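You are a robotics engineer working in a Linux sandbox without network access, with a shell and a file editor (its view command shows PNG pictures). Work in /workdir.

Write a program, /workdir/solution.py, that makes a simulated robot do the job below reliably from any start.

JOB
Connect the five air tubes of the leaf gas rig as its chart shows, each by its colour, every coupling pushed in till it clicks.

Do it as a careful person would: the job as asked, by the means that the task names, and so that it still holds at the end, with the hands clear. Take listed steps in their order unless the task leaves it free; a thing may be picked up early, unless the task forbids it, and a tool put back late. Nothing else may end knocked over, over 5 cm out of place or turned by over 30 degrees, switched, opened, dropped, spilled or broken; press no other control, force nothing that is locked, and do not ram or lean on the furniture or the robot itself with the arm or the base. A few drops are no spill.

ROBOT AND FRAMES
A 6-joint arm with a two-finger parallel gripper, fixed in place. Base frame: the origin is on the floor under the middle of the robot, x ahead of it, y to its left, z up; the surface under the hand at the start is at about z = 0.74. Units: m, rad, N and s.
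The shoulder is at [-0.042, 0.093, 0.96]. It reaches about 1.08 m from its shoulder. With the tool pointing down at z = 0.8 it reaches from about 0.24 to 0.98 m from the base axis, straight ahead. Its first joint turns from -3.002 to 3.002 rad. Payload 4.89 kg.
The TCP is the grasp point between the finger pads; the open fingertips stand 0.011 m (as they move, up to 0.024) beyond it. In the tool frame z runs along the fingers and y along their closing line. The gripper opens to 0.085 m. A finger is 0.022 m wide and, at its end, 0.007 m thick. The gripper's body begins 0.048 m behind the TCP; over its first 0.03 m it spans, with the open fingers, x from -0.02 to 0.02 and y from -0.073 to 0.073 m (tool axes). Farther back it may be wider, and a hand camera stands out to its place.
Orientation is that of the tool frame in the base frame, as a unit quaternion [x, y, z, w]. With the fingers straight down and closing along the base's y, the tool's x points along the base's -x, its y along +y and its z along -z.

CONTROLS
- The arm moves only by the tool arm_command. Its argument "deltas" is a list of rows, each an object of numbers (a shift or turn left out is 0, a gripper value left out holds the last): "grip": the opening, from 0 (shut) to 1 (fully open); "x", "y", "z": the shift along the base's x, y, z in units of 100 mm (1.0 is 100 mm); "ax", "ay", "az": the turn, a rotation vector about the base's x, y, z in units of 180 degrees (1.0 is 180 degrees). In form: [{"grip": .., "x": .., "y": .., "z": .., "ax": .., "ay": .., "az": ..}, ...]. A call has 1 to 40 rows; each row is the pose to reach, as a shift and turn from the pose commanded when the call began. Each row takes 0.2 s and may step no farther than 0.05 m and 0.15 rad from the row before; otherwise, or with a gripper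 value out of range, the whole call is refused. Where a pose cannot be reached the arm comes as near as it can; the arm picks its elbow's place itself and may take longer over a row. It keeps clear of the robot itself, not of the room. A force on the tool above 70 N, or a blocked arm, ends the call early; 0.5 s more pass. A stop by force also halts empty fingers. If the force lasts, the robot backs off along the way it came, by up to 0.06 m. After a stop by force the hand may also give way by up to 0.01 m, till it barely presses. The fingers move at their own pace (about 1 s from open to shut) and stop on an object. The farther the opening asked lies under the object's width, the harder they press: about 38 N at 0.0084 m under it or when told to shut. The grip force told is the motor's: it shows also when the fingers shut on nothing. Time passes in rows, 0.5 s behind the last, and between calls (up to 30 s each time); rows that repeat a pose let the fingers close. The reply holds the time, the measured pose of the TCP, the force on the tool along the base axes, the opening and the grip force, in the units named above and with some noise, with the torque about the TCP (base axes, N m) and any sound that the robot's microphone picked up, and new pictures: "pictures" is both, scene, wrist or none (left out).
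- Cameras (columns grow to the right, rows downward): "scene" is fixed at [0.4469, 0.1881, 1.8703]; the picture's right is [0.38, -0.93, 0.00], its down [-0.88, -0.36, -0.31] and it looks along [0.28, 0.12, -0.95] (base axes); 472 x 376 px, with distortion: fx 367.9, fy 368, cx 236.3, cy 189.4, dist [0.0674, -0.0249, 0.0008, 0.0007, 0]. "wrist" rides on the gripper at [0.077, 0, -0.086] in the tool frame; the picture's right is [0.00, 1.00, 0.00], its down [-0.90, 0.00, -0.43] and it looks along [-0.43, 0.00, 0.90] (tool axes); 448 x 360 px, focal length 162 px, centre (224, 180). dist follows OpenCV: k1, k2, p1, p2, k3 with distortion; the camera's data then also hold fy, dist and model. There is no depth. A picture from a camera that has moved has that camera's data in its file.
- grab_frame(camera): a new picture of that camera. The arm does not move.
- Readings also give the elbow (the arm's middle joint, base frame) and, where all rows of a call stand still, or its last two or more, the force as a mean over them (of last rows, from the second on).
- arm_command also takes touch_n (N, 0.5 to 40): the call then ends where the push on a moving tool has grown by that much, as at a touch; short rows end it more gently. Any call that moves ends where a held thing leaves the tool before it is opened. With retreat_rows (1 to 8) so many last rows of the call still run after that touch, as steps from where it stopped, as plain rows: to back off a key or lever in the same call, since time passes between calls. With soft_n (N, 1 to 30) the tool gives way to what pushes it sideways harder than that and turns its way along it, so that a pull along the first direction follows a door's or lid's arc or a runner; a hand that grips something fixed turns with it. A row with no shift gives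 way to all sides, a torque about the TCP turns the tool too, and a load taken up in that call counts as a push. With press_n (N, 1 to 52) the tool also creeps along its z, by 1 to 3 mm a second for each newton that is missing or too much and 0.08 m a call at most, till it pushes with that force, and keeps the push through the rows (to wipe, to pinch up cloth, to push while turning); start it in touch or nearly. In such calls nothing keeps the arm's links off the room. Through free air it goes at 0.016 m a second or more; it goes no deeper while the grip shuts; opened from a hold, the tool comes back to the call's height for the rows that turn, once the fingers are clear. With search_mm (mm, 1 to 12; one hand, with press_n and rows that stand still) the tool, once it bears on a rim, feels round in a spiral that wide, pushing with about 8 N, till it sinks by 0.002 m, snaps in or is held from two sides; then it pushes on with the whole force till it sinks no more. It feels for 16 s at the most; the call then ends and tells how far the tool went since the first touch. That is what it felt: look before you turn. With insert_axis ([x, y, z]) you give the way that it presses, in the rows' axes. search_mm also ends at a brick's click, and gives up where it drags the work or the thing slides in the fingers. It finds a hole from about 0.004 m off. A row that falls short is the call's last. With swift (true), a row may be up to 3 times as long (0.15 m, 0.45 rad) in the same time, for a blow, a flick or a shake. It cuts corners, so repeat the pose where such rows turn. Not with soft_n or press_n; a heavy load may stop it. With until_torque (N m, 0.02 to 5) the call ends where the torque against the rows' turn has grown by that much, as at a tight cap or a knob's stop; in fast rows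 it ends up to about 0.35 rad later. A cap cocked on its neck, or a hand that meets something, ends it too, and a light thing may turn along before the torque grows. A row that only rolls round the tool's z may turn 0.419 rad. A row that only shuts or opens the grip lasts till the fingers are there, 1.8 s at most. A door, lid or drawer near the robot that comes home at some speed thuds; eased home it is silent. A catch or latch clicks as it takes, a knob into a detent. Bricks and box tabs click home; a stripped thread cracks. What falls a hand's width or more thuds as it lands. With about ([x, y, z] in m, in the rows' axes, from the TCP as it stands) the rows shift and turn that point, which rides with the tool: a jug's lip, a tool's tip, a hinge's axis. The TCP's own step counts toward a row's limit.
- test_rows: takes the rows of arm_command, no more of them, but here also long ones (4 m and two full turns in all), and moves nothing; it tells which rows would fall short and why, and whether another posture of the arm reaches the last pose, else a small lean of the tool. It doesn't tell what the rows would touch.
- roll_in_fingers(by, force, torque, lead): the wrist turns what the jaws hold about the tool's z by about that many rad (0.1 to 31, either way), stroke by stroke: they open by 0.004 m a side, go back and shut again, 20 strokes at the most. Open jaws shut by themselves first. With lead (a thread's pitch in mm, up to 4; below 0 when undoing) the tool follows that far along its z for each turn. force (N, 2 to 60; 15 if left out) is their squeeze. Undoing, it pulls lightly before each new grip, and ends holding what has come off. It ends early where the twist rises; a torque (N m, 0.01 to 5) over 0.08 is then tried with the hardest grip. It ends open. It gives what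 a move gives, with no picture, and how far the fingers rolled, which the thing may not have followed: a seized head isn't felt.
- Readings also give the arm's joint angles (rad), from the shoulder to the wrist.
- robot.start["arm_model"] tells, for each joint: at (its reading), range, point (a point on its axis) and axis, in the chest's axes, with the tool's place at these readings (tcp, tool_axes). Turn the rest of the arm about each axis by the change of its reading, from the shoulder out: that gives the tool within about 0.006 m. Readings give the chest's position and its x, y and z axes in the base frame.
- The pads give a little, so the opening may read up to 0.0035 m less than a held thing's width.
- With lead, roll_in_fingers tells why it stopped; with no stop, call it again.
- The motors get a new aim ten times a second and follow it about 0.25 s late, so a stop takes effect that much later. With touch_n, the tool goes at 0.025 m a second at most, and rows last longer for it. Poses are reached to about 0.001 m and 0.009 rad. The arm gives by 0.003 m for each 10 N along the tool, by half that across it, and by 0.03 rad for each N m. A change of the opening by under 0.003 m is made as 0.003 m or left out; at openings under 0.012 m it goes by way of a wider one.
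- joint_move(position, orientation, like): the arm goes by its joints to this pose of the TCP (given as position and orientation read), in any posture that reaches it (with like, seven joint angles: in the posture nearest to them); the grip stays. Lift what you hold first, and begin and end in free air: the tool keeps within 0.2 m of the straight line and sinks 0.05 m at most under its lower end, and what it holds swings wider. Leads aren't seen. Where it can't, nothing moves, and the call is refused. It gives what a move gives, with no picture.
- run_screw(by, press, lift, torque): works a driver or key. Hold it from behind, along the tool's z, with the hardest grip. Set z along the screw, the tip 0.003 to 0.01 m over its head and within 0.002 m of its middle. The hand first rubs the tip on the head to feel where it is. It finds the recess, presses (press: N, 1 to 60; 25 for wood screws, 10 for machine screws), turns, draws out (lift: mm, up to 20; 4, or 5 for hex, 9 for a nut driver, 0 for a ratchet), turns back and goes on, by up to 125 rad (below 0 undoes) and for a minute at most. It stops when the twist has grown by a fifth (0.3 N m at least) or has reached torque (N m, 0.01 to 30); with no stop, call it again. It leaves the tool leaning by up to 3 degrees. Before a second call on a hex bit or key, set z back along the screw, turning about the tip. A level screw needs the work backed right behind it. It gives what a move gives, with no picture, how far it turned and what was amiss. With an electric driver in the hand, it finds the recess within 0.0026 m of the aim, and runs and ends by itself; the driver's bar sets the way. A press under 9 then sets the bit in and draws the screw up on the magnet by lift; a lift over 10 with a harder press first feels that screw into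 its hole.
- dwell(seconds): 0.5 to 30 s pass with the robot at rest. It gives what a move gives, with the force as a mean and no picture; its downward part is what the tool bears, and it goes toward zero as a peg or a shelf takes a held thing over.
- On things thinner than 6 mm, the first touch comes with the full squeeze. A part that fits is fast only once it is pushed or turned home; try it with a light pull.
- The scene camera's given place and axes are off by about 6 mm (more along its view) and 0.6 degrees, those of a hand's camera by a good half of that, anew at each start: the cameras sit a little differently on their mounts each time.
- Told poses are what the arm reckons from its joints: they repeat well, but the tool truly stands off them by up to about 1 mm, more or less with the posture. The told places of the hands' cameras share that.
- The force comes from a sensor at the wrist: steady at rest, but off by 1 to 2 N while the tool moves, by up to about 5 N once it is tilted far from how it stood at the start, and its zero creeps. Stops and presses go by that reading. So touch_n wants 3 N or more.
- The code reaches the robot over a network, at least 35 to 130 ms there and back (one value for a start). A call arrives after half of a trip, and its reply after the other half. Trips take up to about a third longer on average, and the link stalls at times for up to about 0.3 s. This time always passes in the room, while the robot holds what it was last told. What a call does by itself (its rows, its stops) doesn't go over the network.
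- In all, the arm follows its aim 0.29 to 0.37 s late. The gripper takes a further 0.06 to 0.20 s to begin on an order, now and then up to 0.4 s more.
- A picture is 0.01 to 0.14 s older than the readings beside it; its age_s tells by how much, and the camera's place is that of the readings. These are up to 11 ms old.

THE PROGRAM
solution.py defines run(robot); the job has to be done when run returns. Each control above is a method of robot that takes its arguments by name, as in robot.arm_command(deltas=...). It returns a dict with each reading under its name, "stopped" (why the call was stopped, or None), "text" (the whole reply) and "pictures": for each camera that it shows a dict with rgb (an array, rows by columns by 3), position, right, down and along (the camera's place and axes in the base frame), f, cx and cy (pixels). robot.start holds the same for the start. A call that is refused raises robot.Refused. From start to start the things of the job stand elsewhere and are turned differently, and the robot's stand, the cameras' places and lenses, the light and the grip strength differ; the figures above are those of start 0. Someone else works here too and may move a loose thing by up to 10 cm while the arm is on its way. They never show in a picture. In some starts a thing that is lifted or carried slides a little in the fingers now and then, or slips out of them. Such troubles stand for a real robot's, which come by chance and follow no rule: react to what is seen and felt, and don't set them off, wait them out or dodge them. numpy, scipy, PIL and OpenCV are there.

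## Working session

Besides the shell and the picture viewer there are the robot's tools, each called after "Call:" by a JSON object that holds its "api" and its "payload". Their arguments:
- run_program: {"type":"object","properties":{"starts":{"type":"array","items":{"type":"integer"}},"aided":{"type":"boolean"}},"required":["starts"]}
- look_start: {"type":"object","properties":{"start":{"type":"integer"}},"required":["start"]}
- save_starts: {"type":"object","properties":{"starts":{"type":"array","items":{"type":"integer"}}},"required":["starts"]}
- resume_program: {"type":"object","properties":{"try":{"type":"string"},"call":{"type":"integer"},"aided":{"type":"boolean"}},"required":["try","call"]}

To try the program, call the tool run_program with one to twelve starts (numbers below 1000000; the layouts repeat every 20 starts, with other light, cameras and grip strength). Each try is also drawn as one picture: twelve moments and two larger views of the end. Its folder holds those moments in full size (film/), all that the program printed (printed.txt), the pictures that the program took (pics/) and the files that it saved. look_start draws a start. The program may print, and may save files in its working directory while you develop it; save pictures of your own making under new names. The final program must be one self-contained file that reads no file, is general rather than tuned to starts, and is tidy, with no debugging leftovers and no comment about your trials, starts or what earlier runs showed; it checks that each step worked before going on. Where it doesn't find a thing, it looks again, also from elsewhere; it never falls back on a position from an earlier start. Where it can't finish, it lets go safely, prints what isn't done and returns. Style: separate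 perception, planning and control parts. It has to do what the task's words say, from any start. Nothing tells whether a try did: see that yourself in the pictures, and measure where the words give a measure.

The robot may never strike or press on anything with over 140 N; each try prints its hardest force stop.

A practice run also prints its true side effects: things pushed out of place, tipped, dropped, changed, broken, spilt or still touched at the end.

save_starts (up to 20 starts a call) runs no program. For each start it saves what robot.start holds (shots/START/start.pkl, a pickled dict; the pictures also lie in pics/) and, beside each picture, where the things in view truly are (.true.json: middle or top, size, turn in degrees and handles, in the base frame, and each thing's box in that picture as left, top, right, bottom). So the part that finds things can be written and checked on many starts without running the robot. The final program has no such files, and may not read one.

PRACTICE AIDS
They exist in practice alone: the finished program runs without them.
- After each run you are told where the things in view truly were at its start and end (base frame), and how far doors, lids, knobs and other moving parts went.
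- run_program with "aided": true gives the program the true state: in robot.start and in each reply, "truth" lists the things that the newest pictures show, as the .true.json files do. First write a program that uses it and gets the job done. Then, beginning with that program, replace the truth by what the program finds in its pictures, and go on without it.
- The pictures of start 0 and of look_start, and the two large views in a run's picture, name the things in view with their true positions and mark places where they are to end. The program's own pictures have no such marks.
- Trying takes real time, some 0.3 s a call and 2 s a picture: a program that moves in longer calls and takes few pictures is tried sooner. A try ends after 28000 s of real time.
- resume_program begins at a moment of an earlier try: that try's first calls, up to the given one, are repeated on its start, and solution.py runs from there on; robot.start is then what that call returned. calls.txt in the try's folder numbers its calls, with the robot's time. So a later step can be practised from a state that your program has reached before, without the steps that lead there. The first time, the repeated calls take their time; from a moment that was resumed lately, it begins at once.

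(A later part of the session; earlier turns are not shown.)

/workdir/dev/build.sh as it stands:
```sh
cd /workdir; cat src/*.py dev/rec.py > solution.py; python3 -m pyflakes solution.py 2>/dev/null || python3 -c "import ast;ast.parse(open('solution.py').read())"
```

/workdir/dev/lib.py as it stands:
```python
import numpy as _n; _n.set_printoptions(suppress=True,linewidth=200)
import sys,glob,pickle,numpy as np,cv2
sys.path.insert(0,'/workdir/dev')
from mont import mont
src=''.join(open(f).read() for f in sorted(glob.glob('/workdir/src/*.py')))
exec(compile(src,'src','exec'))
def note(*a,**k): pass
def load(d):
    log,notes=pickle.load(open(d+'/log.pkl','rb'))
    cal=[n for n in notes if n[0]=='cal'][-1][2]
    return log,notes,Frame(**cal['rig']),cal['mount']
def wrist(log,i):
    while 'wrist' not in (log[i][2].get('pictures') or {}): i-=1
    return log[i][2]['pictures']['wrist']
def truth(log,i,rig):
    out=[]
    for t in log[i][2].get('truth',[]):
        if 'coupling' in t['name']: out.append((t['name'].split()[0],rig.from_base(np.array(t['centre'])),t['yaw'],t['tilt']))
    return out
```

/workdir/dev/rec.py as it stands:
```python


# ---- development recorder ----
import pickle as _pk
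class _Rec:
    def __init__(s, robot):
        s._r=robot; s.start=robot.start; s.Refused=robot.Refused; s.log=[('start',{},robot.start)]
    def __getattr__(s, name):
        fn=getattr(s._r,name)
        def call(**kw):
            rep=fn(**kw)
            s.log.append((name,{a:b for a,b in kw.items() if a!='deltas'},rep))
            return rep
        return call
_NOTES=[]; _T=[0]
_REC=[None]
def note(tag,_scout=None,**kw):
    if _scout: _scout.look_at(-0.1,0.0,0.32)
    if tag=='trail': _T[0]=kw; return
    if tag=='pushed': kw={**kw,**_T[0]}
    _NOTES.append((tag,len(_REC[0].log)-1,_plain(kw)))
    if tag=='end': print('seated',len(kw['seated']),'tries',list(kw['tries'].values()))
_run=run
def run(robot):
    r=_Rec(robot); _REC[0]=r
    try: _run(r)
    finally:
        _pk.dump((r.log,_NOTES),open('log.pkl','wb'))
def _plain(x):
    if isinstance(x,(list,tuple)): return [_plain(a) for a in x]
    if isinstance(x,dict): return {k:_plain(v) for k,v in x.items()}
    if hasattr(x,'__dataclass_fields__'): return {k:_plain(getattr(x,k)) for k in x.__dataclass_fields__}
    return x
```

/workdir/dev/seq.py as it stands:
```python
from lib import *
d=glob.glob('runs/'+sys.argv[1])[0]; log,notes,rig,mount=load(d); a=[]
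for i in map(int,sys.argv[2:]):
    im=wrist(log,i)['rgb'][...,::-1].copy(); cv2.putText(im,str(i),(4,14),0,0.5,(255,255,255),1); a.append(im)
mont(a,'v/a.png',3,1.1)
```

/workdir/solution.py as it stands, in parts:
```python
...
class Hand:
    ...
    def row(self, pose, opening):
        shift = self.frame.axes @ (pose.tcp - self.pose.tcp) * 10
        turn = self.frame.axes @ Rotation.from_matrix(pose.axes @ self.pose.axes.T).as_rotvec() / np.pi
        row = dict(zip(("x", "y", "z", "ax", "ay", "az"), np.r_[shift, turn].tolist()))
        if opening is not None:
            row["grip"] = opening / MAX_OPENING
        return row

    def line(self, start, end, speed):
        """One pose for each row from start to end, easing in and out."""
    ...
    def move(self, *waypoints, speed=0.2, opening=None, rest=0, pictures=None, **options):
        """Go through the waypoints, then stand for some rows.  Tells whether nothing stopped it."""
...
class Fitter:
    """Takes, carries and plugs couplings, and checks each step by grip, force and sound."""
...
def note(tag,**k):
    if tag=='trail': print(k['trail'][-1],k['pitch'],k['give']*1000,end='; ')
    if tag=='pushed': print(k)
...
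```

Call:
{"api": "resume_program", "payload": {"try": "013_start140", "call": 242, "aided": true}}

```text
start 140: the program ran to its end; ended at 573 s after 10 calls; force stops 0; side effects: gx red tube b is still touched; picture: runs/019_start140/film.png
truly, at the start (base frame, m): red tube middle [0.909, 0.122, 0.745]; red coupling middle [0.915, 0.218, 0.746], turned -20.0 degrees; red coupling middle [0.976, 0.193, 0.747], turned -25.0 degrees; yellow tube middle [0.553, 0.558, 0.743]; yellow coupling middle [0.567, 0.643, 0.746], turned -13.0 degrees; yellow coupling middle [0.619, 0.631, 0.746], turned -14.0 degrees; green tube middle [0.932, 0.115, 0.744]; green coupling middle [1.016, 0.16, 0.746], turned -82.0 degrees; green coupling middle [1.028, 0.1, 0.746], turned -81.0 degrees; blue tube middle [0.398, 0.605, 0.743]; blue coupling middle [0.414, 0.698, 0.746], turned -26.0 degrees; blue coupling middle [0.463, 0.675, 0.746], turned -26.0 degrees; purple tube middle [0.681, 0.241, 0.743]; purple coupling middle [0.641, 0.327, 0.746], turned 9.0 degrees; purple coupling middle [0.694, 0.335, 0.746], turned 9.0 degrees
truly, at the end (base frame, m): red tube middle [0.575, 0.326, 0.755]; red coupling middle [0.504, 0.408, 0.747], turned 13.0 degrees; red coupling middle [0.668, 0.403, 0.779], turned -45.0 degrees; yellow tube middle [0.587, 0.367, 0.762]; yellow coupling middle [0.608, 0.463, 0.78], turned -45.0 degrees; yellow coupling middle [0.698, 0.374, 0.78], turned -45.0 degrees; green tube middle [0.623, 0.328, 0.762]; green coupling middle [0.639, 0.432, 0.781], turned -42.0 degrees; green coupling middle [0.727, 0.344, 0.78], turned -45.0 degrees; blue tube middle [0.725, 0.222, 0.761]; blue coupling middle [0.757, 0.314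, 0.78], turned -45.0 degrees; blue coupling middle [0.816, 0.255, 0.779], turned -45.0 degrees; purple tube middle [0.754, 0.194, 0.761]; purple coupling middle [0.787, 0.285, 0.78], turned -45.0 degrees; purple coupling middle [0.846, 0.225, 0.78], turned -45.0 degrees; tube chart middle [0.921, 0.555, 0.873], turned -45.0 degrees
truly, parts that move: glass office door turns from 0 (shut) to 100 (open) degrees: 92 at the start, 92 to 92 on the way, 92 at the end
(np.float64(-8.2), 1) 0 [-8.  0.  0.]; (np.float64(-6.9), 4) 0 [-6.  -0.   0.2]; (np.float64(-6.3), 6) 0 [-4.   0.1  0.9]; (np.float64(-4.8), 9) 0 [-2.   0.1  1.1]; (np.float64(-4.5), 12) 0 [0.  0.2 1.5]; (np.float64(-3.6), 16) 0 [2.  0.2 2.1]; (np.float64(0.5), 13) 0 [3.9 0.2 2.6]; {'ok': True, 'outcome': 'click'}
end hand[0.5 0.3 1.6] tilt-0.5 F[-0.6 -0.5 -0.1] M[7.8 2.1 2. ] w12.8 None true[ 0.4 -0.4 -0.8] yaw-0 up3
```

```bash
cd /workdir && cat > dev/fault.py <<'E'

# ---- development: let the coupling go at random points of the carry ----
_carry=Fitter.carry
def _faulty(self,grasp,port,aside):
    hand=self.hand
    if not hasattr(self,'_rng'): self._rng=np.random.default_rng(int(abs(hand.frame.origin[0])*1e7)); self._n=0
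    rng=self._rng
    if rng.random()>0.35 or self._n>=3: return _carry(self,grasp,port,aside)
    self._n+=1
    leg=[rng.choice([1,1,1,3]) if aside is not None else 1]; move=hand.move
    def faulty(*way,**kw):
        if leg[0]!=0:
            leg[0]-=1; return move(*way,**kw)
        leg[0]=-1
        path=[]
        for p in way: path+=hand.line(path[-1] if path else hand.pose,p,kw['speed'])
        path=path[:rng.integers(1,len(path)+1)]
        while path:
            part,path=path[:15],path[15:]
            hand.reply=hand.robot.arm_command(deltas=[hand.row(p,None) for p in part]); hand.pose=part[-1]
        move(opening=0.024,rest=1); move(rest=4); move(opening=0,rest=1)
        note('FAULT',at=hand.pose.tip.round(2),first=aside is not None)
        return False
    hand.move=faulty
    try: return _carry(self,grasp,port,aside)
    finally: del hand.move
Fitter.carry=_faulty
E
sh dev/build.sh; cat dev/fault.py >> solution.py; python3 -m py_compile solution.py
```

```text
(no output)
```

Call:
{"api": "run_program", "payload": {"starts": [2501,2602,2704,2809,2910,3012,3113,3214,3306,3419], "aided": true}}

```text
start 2501: the program ran to its end; ended at 795 s after 320 calls; force stops 0; side effects: none; picture: runs/020_start2501/film.png
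truly, at the start (base frame, m): red tube middle [0.728, 0.199, 0.743]; red coupling middle [0.746, 0.292, 0.746], turned -27.0 degrees; red coupling middle [0.794, 0.268, 0.746], turned -27.0 degrees; yellow tube middle [0.447, 0.67, 0.743]; green tube middle [0.84, 0.175, 0.743]; green coupling middle [0.922, 0.223, 0.746], turned -76.0 degrees; green coupling middle [0.935, 0.171, 0.746], turned -76.0 degrees; blue tube middle [0.207, 0.623, 0.743]; blue coupling middle [0.264, 0.698, 0.746], turned -53.0 degrees; blue coupling middle [0.297, 0.655, 0.746], turned -53.0 degrees; purple tube middle [0.63, 0.368, 0.743]; purple coupling middle [0.548, 0.416, 0.746], turned 43.0 degrees; purple coupling middle [0.588, 0.453, 0.746], turned 43.0 degrees
truly, at the end (base frame, m): red tube middle [0.458, 0.494, 0.761]; red coupling middle [0.473, 0.599, 0.78], turned -45.0 degrees; red coupling middle [0.562, 0.509, 0.78], turned -45.0 degrees; yellow tube middle [0.483, 0.47, 0.762]; yellow coupling middle [0.502, 0.569, 0.78], turned -45.0 degrees; yellow coupling middle [0.592, 0.48, 0.78], turned -45.0 degrees; green tube middle [0.515, 0.436, 0.763]; green coupling middle [0.532, 0.539, 0.78], turned -44.0 degrees; green coupling middle [0.621, 0.45, 0.78], turned -45.0 degrees; blue tube middle [0.618, 0.33, 0.762]; blue coupling middle [0.651, 0.42, 0.78], turned -45.0 degrees; blue coupling middle [0.71, 0.361, 0.781], turned -45.0 degrees; purple tube middle [0.648, 0.3, 0.761]; purple coupling middle [0.68, 0.39, 0.78], turned -45.0 degrees; purple coupling middle [0.74, 0.331, 0.78], turned -45.0 degrees; tube chart middle [0.876, 0.619, 0.873], turned -51.0 degrees
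seated 10 tries [2, 2, 6, 2, 2]
All five tubes are connected.

start 2602: the program ran to its end; ended at 831 s after 327 calls; force stops 0; side effects: none; picture: runs/020_start2602/film.png
truly, at the start (base frame, m): red tube middle [0.834, 0.3, 0.744]; red coupling middle [0.927, 0.312, 0.746], turned -65.0 degrees; yellow tube middle [0.378, 0.601, 0.743]; yellow coupling middle [0.445, 0.668, 0.746], turned -62.0 degrees; yellow coupling middle [0.471, 0.62, 0.746], turned -62.0 degrees; green tube middle [0.947, 0.2, 0.743]; green coupling middle [1.003, 0.278, 0.746], turned -52.0 degrees; green coupling middle [1.036, 0.235, 0.746], turned -52.0 degrees; blue tube middle [0.416, 0.791, 0.743]; blue coupling middle [0.437, 0.883, 0.746], turned -29.0 degrees; blue coupling middle [0.485, 0.857, 0.746], turned -29.0 degrees; purple tube middle [0.756, 0.305, 0.744]; purple coupling middle [0.669, 0.341, 0.746], turned 51.0 degrees; purple coupling middle [0.702, 0.384, 0.746], turned 52.0 degrees
truly, at the end (base frame, m): red tube middle [0.493, 0.529, 0.764]; red coupling middle [0.508, 0.634, 0.78], turned -45.0 degrees; red coupling middle [0.597, 0.545, 0.78], turned -45.0 degrees; yellow tube middle [0.523, 0.499, 0.761]; yellow coupling middle [0.538, 0.604, 0.78], turned -45.0 degrees; yellow coupling middle [0.627, 0.515, 0.78], turned -45.0 degrees; green tube middle [0.552, 0.47, 0.76]; green coupling middle [0.568, 0.574, 0.779], turned -45.0 degrees; green coupling middle [0.657, 0.486, 0.78], turned -45.0 degrees; blue tube middle [0.654, 0.363, 0.762]; blue coupling middle [0.686, 0.456, 0.78], turned -45.0 degrees; blue coupling middle [0.746, 0.396, 0.779], turned -45.0 degrees; purple tube middle [0.684, 0.335, 0.761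]; purple coupling middle [0.716, 0.426, 0.78], turned -45.0 degrees; purple coupling middle [0.775, 0.367, 0.78], turned -46.0 degrees; tube chart middle [0.776, 0.761, 0.873], turned -36.0 degrees
truly, parts that move: glass office door turns from 0 (shut) to 100 (open) degrees: 92 at the start, 92 to 92 on the way, 92 at the end
seated 10 tries [3, 3, 2, 3, 3]
All five tubes are connected.

start 2704: the program ran to its end; ended at 788 s after 314 calls; force stops 0; side effects: none; picture: runs/020_start2704/film.png
truly, at the start (base frame, m): red tube middle [0.804, 0.127, 0.743]; red coupling middle [0.823, 0.22, 0.746], turned -27.0 degrees; red coupling middle [0.87, 0.194, 0.746], turned -30.0 degrees; yellow tube middle [0.539, 0.619, 0.743]; green tube middle [0.83, 0.025, 0.743]; green coupling middle [0.889, 0.09, 0.746], turned -60.0 degrees; green coupling middle [0.917, 0.066, 0.746], turned -53.0 degrees; blue tube middle [0.402, 0.792, 0.743]; purple tube middle [0.72, 0.322, 0.743]; purple coupling middle [0.67, 0.403, 0.746], turned 15.0 degrees; purple coupling middle [0.722, 0.417, 0.746], turned 15.0 degrees
truly, at the end (base frame, m): red tube middle [0.564, 0.46, 0.76]; red coupling middle [0.579, 0.563, 0.78], turned -45.0 degrees; red coupling middle [0.668, 0.474, 0.78], turned -46.0 degrees; yellow tube middle [0.591, 0.431, 0.762]; yellow coupling middle [0.609, 0.534, 0.78], turned -45.0 degrees; yellow coupling middle [0.698, 0.445, 0.78], turned -45.0 degrees; green tube middle [0.621, 0.4, 0.764]; green coupling middle [0.638, 0.504, 0.78], turned -45.0 degrees; green coupling middle [0.727, 0.415, 0.78], turned -45.0 degrees; blue tube middle [0.724, 0.295, 0.761]; blue coupling middle [0.757, 0.385, 0.78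], turned -45.0 degrees; blue coupling middle [0.816, 0.326, 0.78], turned -45.0 degrees; purple tube middle [0.754, 0.265, 0.761]; purple coupling middle [0.787, 0.355, 0.78], turned -45.0 degrees; purple coupling middle [0.846, 0.296, 0.78], turned -45.0 degrees; tube chart middle [0.885, 0.642, 0.873], turned -50.0 degrees
seated 10 tries [2, 3, 3, 2, 3]
All five tubes are connected.

start 2809: the program ran to its end; ended at 782 s after 314 calls; force stops 0; side effects: none; picture: runs/020_start2809/film.png
truly, at the start (base frame, m): red tube middle [0.772, 0.142, 0.743]; red coupling middle [0.794, 0.234, 0.746], turned -30.0 degrees; red coupling middle [0.841, 0.206, 0.746], turned -30.0 degrees; yellow tube middle [0.299, 0.654, 0.743]; yellow coupling middle [0.357, 0.733, 0.746], turned -65.0 degrees; yellow coupling middle [0.38, 0.685, 0.746], turned -65.0 degrees; green tube middle [0.778, 0.013, 0.743]; green coupling middle [0.808, 0.103, 0.746], turned -35.0 degrees; green coupling middle [0.852, 0.072, 0.746], turned -35.0 degrees; blue tube middle [0.193, 0.541, 0.743]; blue coupling middle [0.192, 0.636, 0.746], turned -16.0 degrees; blue coupling middle [0.244, 0.621, 0.746], turned -16.0 degrees; purple tube middle [0.58, 0.221, 0.743]; purple coupling middle [0.485, 0.215, 0.746], turned 77.0 degrees; purple coupling middle [0.497, 0.267, 0.746], turned 77.0 degrees
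truly, at the end (base frame, m): red tube middle [0.387, 0.422, 0.766]; red coupling middle [0.402, 0.528, 0.78], turned -45.0 degrees; red coupling middle [0.491, 0.438, 0.78], turned -45.0 degrees; yellow tube middle [0.424, 0.388, 0.763]; yellow coupling middle [0.432, 0.498, 0.78], turned -45.0 degrees; yellow coupling middle [0.521, 0.409, 0.78], turned -45.0 degrees; green tube middle [0.446, 0.364, 0.761]; green coupling middle [0.461, 0.468, 0.78], turned -45.0 degrees; green coupling middle [0.55, 0.379, 0.78], turned -45.0 degrees; blue tube middle [0.549, 0.258, 0.763]; blue coupling middle [0.58, 0.35, 0.78], turned -45.0 degrees; blue coupling middle [0.64, 0.29, 0.781], turned -45.0 degrees; purple tube middle [0.578, 0.228, 0.761]; purple coupling middle [0.61, 0.32, 0.78], turned -45.0 degrees; purple coupling middle [0.669, 0.26, 0.78], turned -45.0 degrees; tube chart middle [0.799, 0.556, 0.873], turned -42.0 degrees
truly, parts that move: glass office door turns from 0 (shut) to 100 (open) degrees: 92 at the start, 92 to 92 on the way, 92 at the end
seated 10 tries [2, 2, 2, 3, 4]
All five tubes are connected.

start 2910: the program ran to its end; ended at 775 s after 317 calls; force stops 0; side effects: none; picture: runs/020_start2910/film.png
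truly, at the start (base frame, m): red tube middle [0.722, 0.205, 0.748]; red coupling middle [0.745, 0.3, 0.746], turned -39.0 degrees; red coupling middle [0.787, 0.266, 0.746], turned -39.0 degrees; yellow tube middle [0.342, 0.532, 0.743]; yellow coupling middle [0.421, 0.584, 0.746], turned -73.0 degrees; yellow coupling middle [0.437, 0.532, 0.746], turned -73.0 degrees; green tube middle [0.949, 0.167, 0.743]; green coupling middle [0.989, 0.253, 0.746], turned -41.0 degrees; green coupling middle [1.03, 0.217, 0.746], turned -41.0 degrees; blue tube middle [0.23, 0.589, 0.743]; blue coupling middle [0.264, 0.678, 0.746], turned -37.0 degrees; blue coupling middle [0.307, 0.646, 0.746], turned -37.0 degrees; purple tube middle [0.763, 0.182, 0.743]; purple coupling middle [0.672, 0.208, 0.746], turned 58.0 degrees; purple coupling middle [0.701, 0.253, 0.746], turned 58.0 degrees
truly, at the end (base frame, m): red tube middle [0.499, 0.454, 0.762]; red coupling middle [0.508, 0.563, 0.779], turned -45.0 degrees; red coupling middle [0.597, 0.474, 0.779], turned -45.0 degrees; yellow tube middle [0.521, 0.43, 0.762]; yellow coupling middle [0.537, 0.533, 0.78], turned -45.0 degrees; yellow coupling middle [0.626, 0.444, 0.78], turned -46.0 degrees; green tube middle [0.55, 0.4, 0.764]; green coupling middle [0.567, 0.504, 0.781], turned -45.0 degrees; green coupling middle [0.656, 0.415, 0.78], turned -46.0 degrees; blue tube middle [0.653, 0.295, 0.762]; blue coupling middle [0.686, 0.385, 0.78], turned -45.0 degrees; blue coupling middle [0.746, 0.326, 0.781], turned -45.0 degrees; purple tube middle [0.684, 0.265, 0.761]; purple coupling middle [0.716, 0.355, 0.781], turned -45.0 degrees; purple coupling middle [0.775, 0.296, 0.78], turned -45.0 degrees; tube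 chart middle [0.881, 0.558, 0.873], turned -43.0 degrees
seated 10 tries [2, 3, 3, 2, 3]
All five tubes are connected.

start 3012: the program ran to its end; ended at 2078 s after 662 calls; force stops 0; side effects: none; picture: runs/020_start3012/film.png
truly, at the start (base frame, m): red tube middle [0.595, 0.224, 0.743]; red coupling middle [0.643, 0.306, 0.747], turned -46.0 degrees; red coupling middle [0.68, 0.267, 0.746], turned -46.0 degrees; yellow tube middle [0.332, 0.578, 0.743]; yellow coupling middle [0.325, 0.672, 0.746], turned -12.0 degrees; yellow coupling middle [0.378, 0.661, 0.746], turned -12.0 degrees; green tube middle [0.938, 0.18, 0.743]; green coupling middle [0.964, 0.272, 0.746], turned -32.0 degrees; green coupling middle [1.01, 0.243, 0.746], turned -32.0 degrees; blue tube middle [0.375, 0.74, 0.743]; blue coupling middle [0.409, 0.828, 0.746], turned -37.0 degrees; blue coupling middle [0.452, 0.796, 0.746], turned -37.0 degrees; purple tube middle [0.607, 0.321, 0.743]; purple coupling middle [0.519, 0.357, 0.746], turned 52.0 degrees; purple coupling middle [0.553, 0.399, 0.746], turned 52.0 degrees
truly, at the end (base frame, m): red tube middle [0.761, 0.17, 0.744]; red coupling middle [0.761, 0.285, 0.747], turned -28.0 degrees; red coupling middle [0.878, 0.176, 0.746], turned -65.0 degrees; yellow tube middle [0.487, 0.464, 0.762]; yellow coupling middle [0.503, 0.569, 0.78], turned -45.0 degrees; yellow coupling middle [0.591, 0.48, 0.78], turned -45.0 degrees; green tube middle [0.518, 0.434, 0.76]; green coupling middle [0.532, 0.539, 0.78], turned -45.0 degrees; green coupling middle [0.621, 0.45, 0.78], turned -45.0 degrees; blue tube middle [0.619, 0.329, 0.762]; blue coupling middle [0.651, 0.42, 0.78], turned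 -45.0 degrees; blue coupling middle [0.71, 0.361, 0.78], turned -45.0 degrees; purple tube middle [0.749, 0.179, 0.743]; purple coupling middle [0.731, 0.298, 0.747], turned 16.0 degrees; purple coupling middle [0.862, 0.183, 0.746], turned -63.0 degrees; tube chart middle [0.766, 0.724, 0.873], turned -38.0 degrees
truly, parts that move: glass office door turns from 0 (shut) to 100 (open) degrees: 92 at the start, 92 to 92 on the way, 92 at the end
seated 6 tries [14, 2, 4, 3, 14]
Not connected: red to PUMP OUT, red to SCRUBBER IN, purple to SENSOR IN, purple to DRYER OUT

start 3113: the program ran to its end; ended at 805 s after 315 calls; force stops 0; side effects: none; picture: runs/020_start3113/film.png
truly, at the start (base frame, m): red tube middle [0.851, 0.2, 0.743]; red coupling middle [0.868, 0.292, 0.746], turned -25.0 degrees; red coupling middle [0.917, 0.269, 0.746], turned -24.0 degrees; yellow tube middle [0.304, 0.553, 0.743]; yellow coupling middle [0.368, 0.623, 0.746], turned -59.0 degrees; yellow coupling middle [0.396, 0.576, 0.746], turned -59.0 degrees; green tube middle [0.831, 0.055, 0.743]; green coupling middle [0.861, 0.146, 0.746], turned -35.0 degrees; green coupling middle [0.906, 0.115, 0.746], turned -35.0 degrees; blue tube middle [0.182, 0.684, 0.743]; blue coupling middle [0.257, 0.743, 0.746], turned -68.0 degrees; blue coupling middle [0.277, 0.692, 0.746], turned -68.0 degrees; purple tube middle [0.722, 0.236, 0.743]; purple coupling middle [0.627, 0.237, 0.746], turned 73.0 degrees; purple coupling middle [0.643, 0.288, 0.746], turned 73.0 degrees
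truly, at the end (base frame, m): red tube middle [0.421, 0.459, 0.764]; red coupling middle [0.438, 0.563, 0.78], turned -45.0 degrees; red coupling middle [0.527, 0.474, 0.78], turned -45.0 degrees; yellow tube middle [0.452, 0.429, 0.762]; yellow coupling middle [0.467, 0.534, 0.78], turned -45.0 degrees; yellow coupling middle [0.556, 0.444, 0.78], turned -45.0 degrees; green tube middle [0.482, 0.4, 0.76]; green coupling middle [0.497, 0.504, 0.78], turned -45.0 degrees; green coupling middle [0.586, 0.415, 0.78], turned -45.0 degrees; blue tube middle [0.583, 0.293, 0.762]; blue coupling middle [0.616, 0.385, 0.78], turned -45.0 degrees; blue coupling middle [0.675, 0.325, 0.78], turned -45.0 degrees; purple tube middle [0.615, 0.263, 0.761]; purple coupling middle [0.645, 0.355, 0.781], turned -44.0 degrees; purple coupling middle [0.704, 0.296, 0.78], turned -45.0 degrees; tube chart middle [0.847, 0.556, 0.873], turned -49.0 degrees
truly, parts that move: glass office door turns from 0 (shut) to 100 (open) degrees: 92 at the start, 92 to 92 on the way, 92 at the end
seated 10 tries [2, 2, 2, 2, 5]
All five tubes are connected.

start 3214: the program ran to its end; ended at 781 s after 320 calls; force stops 0; side effects: none; picture: runs/020_start3214/film.png
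truly, at the start (base frame, m): red tube middle [0.571, 0.246, 0.749]; red coupling middle [0.632, 0.313, 0.746], turned -59.0 degrees; red coupling middle [0.666, 0.269, 0.747], turned -60.0 degrees; yellow tube middle [0.348, 0.723, 0.743]; yellow coupling middle [0.378, 0.813, 0.746], turned -35.0 degrees; yellow coupling middle [0.422, 0.782, 0.746], turned -35.0 degrees; green tube middle [0.688, 0.099, 0.743]; green coupling middle [0.7, 0.194, 0.746], turned -24.0 degrees; green coupling middle [0.749, 0.172, 0.746], turned -24.0 degrees; blue tube middle [0.167, 0.812, 0.743]; blue coupling middle [0.253, 0.851, 0.746], turned -82.0 degrees; blue coupling middle [0.261, 0.798, 0.746], turned -82.0 degrees; purple tube middle [0.617, 0.239, 0.743]; purple coupling middle [0.525, 0.259, 0.746], turned 62.0 degrees; purple coupling middle [0.55, 0.307, 0.746], turned 62.0 degrees
truly, at the end (base frame, m): red tube middle [0.386, 0.497, 0.762]; red coupling middle [0.402, 0.599, 0.78], turned -45.0 degrees; red coupling middle [0.491, 0.509, 0.78], turned -45.0 degrees; yellow tube middle [0.416, 0.465, 0.761]; yellow coupling middle [0.432, 0.569, 0.78], turned -45.0 degrees; yellow coupling middle [0.521, 0.48, 0.78], turned -45.0 degrees; green tube middle [0.445, 0.435, 0.764]; green coupling middle [0.461, 0.539, 0.781], turned -45.0 degrees; green coupling middle [0.551, 0.45, 0.78], turned -45.0 degrees; blue tube middle [0.547, 0.33, 0.761]; blue coupling middle [0.58, 0.42, 0.78], turned -45.0 degrees; blue coupling middle [0.64, 0.361, 0.78], turned -45.0 degrees; purple tube middle [0.578, 0.3, 0.761]; purple coupling middle [0.61, 0.391, 0.781], turned -45.0 degrees; purple coupling middle [0.669, 0.331, 0.78], turned -45.0 degrees; tube chart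 middle [0.718, 0.72, 0.873], turned -52.0 degrees
seated 10 tries [6, 2, 2, 2, 2]
All five tubes are connected.

start 3306: the program ran to its end; ended at 1063 s after 419 calls; force stops 0; side effects: none; picture: runs/020_start3306/film.png
truly, at the start (base frame, m): red tube middle [0.767, 0.057, 0.743]; red coupling middle [0.758, 0.151, 0.746], turned -11.0 degrees; red coupling middle [0.811, 0.141, 0.746], turned -11.0 degrees; yellow tube middle [0.43, 0.466, 0.743]; yellow coupling middle [0.444, 0.56, 0.746], turned -25.0 degrees; yellow coupling middle [0.493, 0.537, 0.746], turned -25.0 degrees; green tube middle [1.033, 0.001, 0.743]; green coupling middle [1.039, 0.096, 0.746], turned -20.0 degrees; green coupling middle [1.089, 0.078, 0.746], turned -20.0 degrees; blue tube middle [0.346, 0.544, 0.743]; blue coupling middle [0.357, 0.638, 0.746], turned -23.0 degrees; blue coupling middle [0.407, 0.618, 0.746], turned -23.0 degrees; purple tube middle [0.633, 0.161, 0.743]; purple coupling middle [0.542, 0.184, 0.746], turned 59.0 degrees; purple coupling middle [0.569, 0.231, 0.746], turned 59.0 degrees
truly, at the end (base frame, m): red tube middle [0.529, 0.353, 0.761]; red coupling middle [0.543, 0.457, 0.78], turned -45.0 degrees; red coupling middle [0.633, 0.368, 0.78], turned -45.0 degrees; yellow tube middle [0.557, 0.324, 0.761]; yellow coupling middle [0.573, 0.427, 0.78], turned -45.0 degrees; yellow coupling middle [0.662, 0.338, 0.78], turned -45.0 degrees; green tube middle [0.586, 0.294, 0.764]; green coupling middle [0.603, 0.398, 0.78], turned -45.0 degrees; green coupling middle [0.692, 0.309, 0.78], turned -45.0 degrees; blue tube middle [0.692, 0.186, 0.758]; blue coupling middle [0.721, 0.279, 0.779], turned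 -46.0 degrees; blue coupling middle [0.781, 0.22, 0.78], turned -45.0 degrees; purple tube middle [0.716, 0.158, 0.764]; purple coupling middle [0.751, 0.249, 0.781], turned -44.0 degrees; purple coupling middle [0.809, 0.188, 0.779], turned -46.0 degrees; tube chart middle [0.946, 0.428, 0.873], turned -45.0 degrees
truly, parts that move: glass office door turns from 0 (shut) to 100 (open) degrees: 92 at the start, 92 to 92 on the way, 92 at the end
seated 10 tries [2, 3, 3, 8, 4]
All five tubes are connected.

start 3419: the program ran to its end; ended at 824 s after 326 calls; force stops 0; side effects: none; picture: runs/020_start3419/film.png
truly, at the start (base frame, m): red tube middle [0.559, 0.18, 0.743]; red coupling middle [0.605, 0.262, 0.746], turned -46.0 degrees; red coupling middle [0.643, 0.224, 0.746], turned -46.0 degrees; yellow tube middle [0.208, 0.471, 0.743]; yellow coupling middle [0.192, 0.564, 0.746], turned -6.0 degrees; yellow coupling middle [0.245, 0.558, 0.746], turned -6.0 degrees; green tube middle [0.847, 0.136, 0.743]; green coupling middle [0.869, 0.229, 0.746], turned -30.0 degrees; green coupling middle [0.916, 0.202, 0.746], turned -30.0 degrees; blue tube middle [0.317, 0.651, 0.743]; blue coupling middle [0.355, 0.738, 0.746], turned -40.0 degrees; purple tube middle [0.565, 0.291, 0.743]; purple coupling middle [0.507, 0.356, 0.746], turned 25.0 degrees; purple coupling middle [0.555, 0.378, 0.746], turned 26.0 degrees
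truly, at the end (base frame, m): red tube middle [0.352, 0.46, 0.76]; red coupling middle [0.367, 0.563, 0.78], turned -45.0 degrees; red coupling middle [0.456, 0.474, 0.78], turned -45.0 degrees; yellow tube middle [0.381, 0.429, 0.762]; yellow coupling middle [0.397, 0.534, 0.78], turned -45.0 degrees; yellow coupling middle [0.485, 0.444, 0.78], turned -45.0 degrees; green tube middle [0.409, 0.4, 0.763]; green coupling middle [0.426, 0.504, 0.78], turned -45.0 degrees; green coupling middle [0.515, 0.415, 0.78], turned -45.0 degrees; blue tube middle [0.512, 0.295, 0.761]; blue coupling middle [0.545, 0.385, 0.78], turned -45.0 degrees; blue coupling middle [0.604, 0.326, 0.78], turned -45.0 degrees; purple tube middle [0.544, 0.275, 0.769]; purple coupling middle [0.575, 0.355, 0.78], turned -45.0 degrees; purple coupling middle [0.634, 0.296, 0.78], turned -45.0 degrees; tube chart middle [0.75, 0.569, 0.873], turned -42.0 degrees
seated 10 tries [2, 5, 2, 3, 2]
All five tubes are connected.
```

```bash
cd /workdir && python3 dev/story.py -b '020_start3012' | cut -c1-300 | head -24;  python3 dev/story.py '020_start3012' 0 130| cut -c1-400
```

```text
# runs/020_start3012
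[10] == red |m [-0.101 -0.192 0.006] h-1 p-0 e[-2,-1,-1] dh-0 tp0 |g16 cost0.0 port3 aside0.03 c0.0 |take w12.7 True |!! heard thud |FAULT {'at': array([-0.09, -0.08, 0.33]), 'first': True}
[26] == red |m [-0.078 -0.052 0.008] h72 p-9 e[-2,-1,-1] dh0 tp5 |g16 o0.022 cost3.2 port3 aside0.03 c0.0 |m [-0.137 -0.028 0.007] h70 p-11 e[-2,-1,-1] dh-2 tp3 |g16 o0.022 cost21.9 port0 aside-0.03 c0.0 |drag coupling [-0.079 -0.055 0.004] h72 c3.2 -> [-0.134 0.04 0.004] h72 |take short3.0 w12.7 Tr
[44] == purple |m [-0.153 -0.012 0.007] h92 p-0 e[0,-2,-1] dh-1 tp0 |g0 o0.022 cost9.9 port7 aside-0.03 c0.0 |m [-0.123 0.005 0.007] h103 p-7 e[-1,-1,0] dh-2 tp0 |g0 cost8.4 port9 aside0.03 c0.0 |drag pinch [-0.111 -0.039 0. ] h-82 c10.0 -> [-0.146 -0.059 0. ] h-82 |take w3.2 True
[61] == purple |m [-0.18 -0.018 0.007] h94 p-1 e[-1,-2,0] dh0 tp0 |g0 o0.022 cost9.9 port7 aside-0.03 c0.0 |m [-0.152 -0.013 0.008] h103 p-2 e[-1,-1,1] dh-0 tp0 |g0 o0.022 cost13.7 port9 aside0.03 c0.0 |drag pinch [-0.177 -0.051 0. ] h87 c10.2 -> [-0.217 -0.051 0. ] h87 |take short9.8 w22.1 False
[74] == purple |m [-0.184 -0.018 0.008] h94 p0 e[-1,-1,1] dh0 tp0 |g0 cost9.9 port7 aside-0.03 c0.0 |m [-0.152 -0.013 0.007] h103 p-1 e[-1,-1,0] dh-0 tp0 |g0 o0.022 cost11.7 port9 aside0.03 c0.0 |drag pinch [-0.181 -0.053 0. ] h-89 c12.1 -> [-0.221 -0.053 0. ] h-89 |take short11.0 w22.3 False
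[87] == purple |m [-0.185 -0.018 0.007] h95 p0 e[-1,-2,0] dh-0 tp0 |g0 cost10.0 port7 aside-0.03 c0.0 |m [-0.152 -0.013 0.007] h103 p-0 e[-1,-1,0] dh-0 tp0 |g0 o0.022 cost11.1 port9 aside0.03 c0.0 |drag pinch [-0.139 -0.068 0. ] h-81 c17.8 -> [-0.173 -0.088 0. ] h-81 |take w3.2 True
[104] == purple |m [-0.211 -0.026 0.007] h92 p-0 e[-1,-2,0] dh-0 tp0 |g0 o0.022 cost11.0 port7 aside-0.03 c0.0 |m [-0.182 -0.032 0.008] h102 p1 e[-1,-1,0] dh1 tp0 |g0 o0.022 cost21.4 port9 aside0.03 c0.0 |drag pinch [-0.21 -0.065 0. ] h84 c5.3 -> [-0.1 -0.065 0. ] h84 |take w3.2 True
[121] == purple |m [-0.106 -0.024 0.007] h91 p1 e[-1,-2,0] dh0 tp0 |g0 o0.022 cost24.0 port9 aside0.03 c0.0 |drag pinch [-0.107 -0.057 0. ] h81 c7.5 -> [-0.147 -0.057 0. ] h81 |take w7.9 False
[133] == purple |m [-0.112 -0.023 0.008] h95 p-2 e[-1,-2,1] dh1 tp0 |g0 o0.022 cost21.4 port7 aside-0.03 c0.0 |m [-0.089 -0.026 0.009] h104 p-30 e[0,-3,2] dh-3 tp0 |g2 o0.022 cost37.0 port9 aside0.03 c0.0 |drag pinch [-0.077 -0.063 0. ] h-73 c16.1 -> [-0.112 -0.083 0. ] h-73 |take short11.7 w22.3 Fa
[146] == purple |m [-0.117 -0.023 0.008] h94 p-2 e[-1,-2,1] dh1 tp0 |g0 o0.022 cost11.7 port7 aside-0.03 c0.0 |m [-0.088 -0.025 0.007] h108 p1 e[-1,-2,0] dh1 tp0 |g0 o0.022 cost18.5 port9 aside0.03 c0.0 |drag pinch [-0.115 -0.056 0. ] h-89 c16.7 -> [-0.155 -0.056 0. ] h-89 |take short11.7 w22.3 Fals
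[159] == purple |m [-0.118 -0.023 0.007] h94 p-2 e[0,-2,0] dh-0 tp0 |g0 o0.022 cost10.5 port7 aside-0.03 c0.0 |m [-0.088 -0.025 0.008] h107 p0 e[-1,-2,1] dh1 tp0 |g0 o0.022 cost18.5 port9 aside0.03 c0.0 |drag pinch [-0.073 -0.085 0.004] h-84 c18.0 -> [-0.107 -0.105 0.004] h-84 |take w3.2 True
[176] == purple |m [-0.144 -0.034 0.007] h90 p-1 e[-1,-2,0] dh-0 tp0 |g0 cost10.8 port7 aside-0.03 c0.0 |m [-0.114 -0.043 0.007] h100 p-3 e[-1,-1,0] dh-0 tp0 |g0 o0.022 cost19.8 port9 aside0.03 c0.0 |drag pinch [-0.106 -0.101 0. ] h-87 c12.9 -> [-0.166 -0.136 0. ] h-87 |take w3.2 True
[193] == purple |m [-0.197 -0.061 0.008] h85 p-1 e[-1,-2,1] dh0 tp0 |g0 cost9.5 port7 aside-0.03 c0.0 |m [-0.168 -0.077 0.008] h96 p0 e[-1,-2,1] dh1 tp0 |g16 o0.022 cost23.5 port9 aside0.03 c0.0 |drag pinch [-0.202 -0.104 0. ] h74 c4.2 -> [-0.107 -0.159 0. ] h74 |take short0.2 w3.2 True
[210] == purple |SEARCH1 n2 |m NONE [-0.11 -0.108 0.006] h-118 p0 |measure n2 [-0.108 -0.118 0.002] h-170 p9 e[5,-5,-5] dh90 tp0 |g0 o0.022 cost40.4 port9 aside0.03 c0.0 |drag pinch [-0.123 -0.208 0. ] h77 c39.0 -> [-0.163 -0.208 0. ] h77 |take w6.0 True
[232] == purple |m [-0.143 -0.116 0.008] h87 p-2 e[-1,-2,0] dh0 tp0 |g0 o0.022 cost9.1 port7 aside-0.03 c0.0 |m [-0.106 -0.11 0.008] h95 p-2 e[-1,-2,0] dh-0 tp0 |g0 o0.022 cost6.1 port9 aside0.03 c0.0 |drag pinch [-0.145 -0.151 0. ] h69 c5.2 -> [-0.185 -0.151 0. ] h69 |take w5.3 True
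[250] == purple |m [-0.185 -0.114 0.007] h98 p1 e[-1,-2,0] dh-0 tp0 |g0 o0.022 cost15.2 port7 aside-0.03 c0.0 |m [-0.074 -0.115 0.007] h67 p-1 e[-1,-2,-1] dh0 tp0 |g16 o0.022 cost4.4 port9 aside0.03 c0.0 |drag coupling [-0.075 -0.118 0.004] h67 c4.4 -> [-0.11 -0.098 0.004] h67 |take short12.3 w22.3 
[264] == blue |m [0.105 0.395 0.007] h8 p0 e[-1,-2,0] dh-0 tp0 |g16 cost0.0 port6 aside-0.09 c0.0 |take w12.7 True |held w12.4 e[-3,0,2] dh-0 tp-7 |!! stopped: stopped in row 4: the held thing left the tool; the commanded pose is now the measured one |MISS stuck -9.4:3 -8:6 -3.8:1 -1.5:0 g[-0.3 0.7]
[336] == red |m [-0.168 -0.117 0.008] h80 p-2 e[-1,-1,0] dh-1 tp0 |g16 o0.022 cost33.5 port0 aside-0.03 c0.0 |measure n2 [-0.066 -0.136 -0.001] h-27 p-7 e[0,6,-9] dh-88 tp4 |g16 o0.022 cost17.2 port3 aside0.03 c0.0 |drag pinch [-0.18 -0.194 0. ] h82 c2.7 -> [-0.145 -0.255 0. ] h82 |take w3.6 True
[353] == green |m [ 0.103 -0.39 0.007] h12 p-2 e[-3,-2,0] dh-1 tp0 |g16 cost0.0 port2 aside-0.03 c0.0 |take w12.7 True |FAULT {'at': array([-0.06, 0.1 , 0.09]), 'first': True}
[397] == green |m [-0.109 0.055 0.008] h36 p-4 e[-2,-2,0] dh-2 tp4 |g16 cost0.0 port2  |take w12.7 True |FAULT {'at': array([-0.07, 0.09, 0.07]), 'first': False}
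[484] == red |m [-0.073 -0.165 0.007] h82 p-1 e[-2,-2,-1] dh1 tp0 |g16 o0.022 cost18.8 port3 aside0.12 c0.0 |m [-0.139 -0.177 0.006] h83 p-6 e[-2,-2,-2] dh-2 tp0 |g16 o0.022 cost23.1 port0 aside0.09 c0.0 |drag pinch [-0.143 -0.234 0. ] h84 c2.1 -> [-0.123 -0.268 0. ] h39 |take w3.6 True
[501] == red |m [-0.054 -0.22 0.006] h67 p-6 e[-4,-1,-2] dh1 tp0 |g16 o0.022 cost12.1 port3 aside0.12 c0.0 |m [-0.085 -0.227 0.007] h40 p-1 e[-2,-2,-1] dh-3 tp1 |g16 o0.022 cost29.7 port0 aside0.09 c0.0 |drag pinch [-0.126 -0.269 0. ] h51 c1.7 -> [-0.091 -0.33 0. ] h51 |take w3.2 True
[518] == red |m [-0.031 -0.273 0.007] h77 p-1 e[-2,-1,0] dh0 tp0 |g16 o0.022 cost21.5 port3 aside0.12 c0.0 |m [-0.062 -0.279 0.006] h56 p-4 e[-2,-2,-2] dh-2 tp1 |g16 o0.022 cost34.2 port0 aside0.09 c0.0 |drag pinch [-0.092 -0.328 0. ] h58 c1.6 -> [-0.092 -0.368 0. ] h12 |take w3.2 True
 |1 first {'rings': 8} |7 rings {'n': [8, 7, 7, 6, 6, 7, 8], 'misfit': np.float64(0.08049332467436443)} |10 survey {'red': 2, 'yellow': 2, 'green': 2, 'blue': 2, 'purple': 2}
[10] == red |14 measure n3 [-0.101 -0.192  0.006] h-1 p-0 err[-2.2 -0.9 -0.7] dh-0 tp0 |14 grasp tilt16 o0.03 cost0.0 port3 aside0.03 c0.0 |19 take short0.0 w12.7 True |23 !! heard thud |25 FAULT {'at': array([-0.09, -0.08,  0.33]), 'first': True}
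[26] == red |31 measure n3 [-0.078 -0.052  0.008] h72 p-9 err[-1.7 -1.1 -1.4] dh0 tp5 |31 grasp tilt16 o0.022 cost3.2 port3 aside0.03 c0.0 |34 measure n3 [-0.137 -0.028  0.007] h70 p-11 err[-2.4 -0.8 -1.2] dh-2 tp3 |34 grasp tilt16 o0.022 cost21.9 port0 aside-0.03 c0.0 |35 drag coupling [-0.079 -0.055  0.004] h72 c3.2 -> [-0.134  0.04   0.004] h72 |40 take short3.0 w12.7 True
[44] == purple |48 measure n3 [-0.153 -0.012  0.007] h92 p-0 err[-0.2 -1.5 -0.8] dh-1 tp0 |48 grasp tilt0 o0.022 cost9.9 port7 aside-0.03 c0.0 |51 measure n3 [-0.123  0.005  0.007] h103 p-7 err[-0.7 -1.3  0.5] dh-2 tp0 |51 grasp tilt0 o0.03 cost8.4 port9 aside0.03 c0.0 |52 drag pinch [-0.111 -0.039  0.   ] h-82 c10.0 -> [-0.146 -0.059  0.   ] h-82 |57 take short0.0 w3.2 True
[61] == purple |65 measure n3 [-0.18  -0.018  0.007] h94 p-1 err[-1.1 -1.6  0.2] dh0 tp0 |65 grasp tilt0 o0.022 cost9.9 port7 aside-0.03 c0.0 |68 measure n3 [-0.152 -0.013  0.008] h103 p-2 err[-0.8 -1.3  1. ] dh-0 tp0 |68 grasp tilt0 o0.022 cost13.7 port9 aside0.03 c0.0 |69 drag pinch [-0.177 -0.051  0.   ] h87 c10.2 -> [-0.217 -0.051  0.   ] h87 |72 take short9.8 w22.1 False
[74] == purple |78 measure n3 [-0.184 -0.018  0.008] h94 p0 err[-1.  -0.9  0.6] dh0 tp0 |78 grasp tilt0 o0.03 cost9.9 port7 aside-0.03 c0.0 |81 measure n3 [-0.152 -0.013  0.007] h103 p-1 err[-0.6 -1.4  0.3] dh-0 tp0 |81 grasp tilt0 o0.022 cost11.7 port9 aside0.03 c0.0 |82 drag pinch [-0.181 -0.053  0.   ] h-89 c12.1 -> [-0.221 -0.053  0.   ] h-89 |85 take short11.0 w22.3 False
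[87] == purple |91 measure n3 [-0.185 -0.018  0.007] h95 p0 err[-0.8 -1.8  0.1] dh-0 tp0 |91 grasp tilt0 o0.03 cost10.0 port7 aside-0.03 c0.0 |94 measure n3 [-0.152 -0.013  0.007] h103 p-0 err[-0.6 -1.4  0.3] dh-0 tp0 |94 grasp tilt0 o0.022 cost11.1 port9 aside0.03 c0.0 |95 drag pinch [-0.139 -0.068  0.   ] h-81 c17.8 -> [-0.173 -0.088  0.   ] h-81 |100 take short0.0 w3.2 True
[104] == purple |108 measure n3 [-0.211 -0.026  0.007] h92 p-0 err[-0.6 -1.7  0.3] dh-0 tp0 |108 grasp tilt0 o0.022 cost11.0 port7 aside-0.03 c0.0 |111 measure n3 [-0.182 -0.032  0.008] h102 p1 err[-1.2 -1.3 -0.2] dh1 tp0 |111 grasp tilt0 o0.022 cost21.4 port9 aside0.03 c0.0 |112 drag pinch [-0.21  -0.065  0.   ] h84 c5.3 -> [-0.1   -0.065  0.   ] h84 |117 take short0.0 w3.2 True
[121] == purple |125 measure n3 [-0.106 -0.024  0.007] h91 p1 err[-1.1 -2.2  0.3] dh0 tp0 |125 grasp tilt0 o0.022 cost24.0 port9 aside0.03 c0.0 |126 drag pinch [-0.107 -0.057  0.   ] h81 c7.5 -> [-0.147 -0.057  0.   ] h81
```

```bash
cd /workdir && python3 dev/seq.py 020_start3012 11 28 45 62 122 233 337 519 660; ls runs/020_start3012/film
```

```text
00_0s.png
01_59s.png
02_114s.png
03_198s.png
04_321s.png
05_507s.png
06_695s.png
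07_912s.png
08_1134s.png
09_1399s.png
10_1728s.png
11_2078s.png
```

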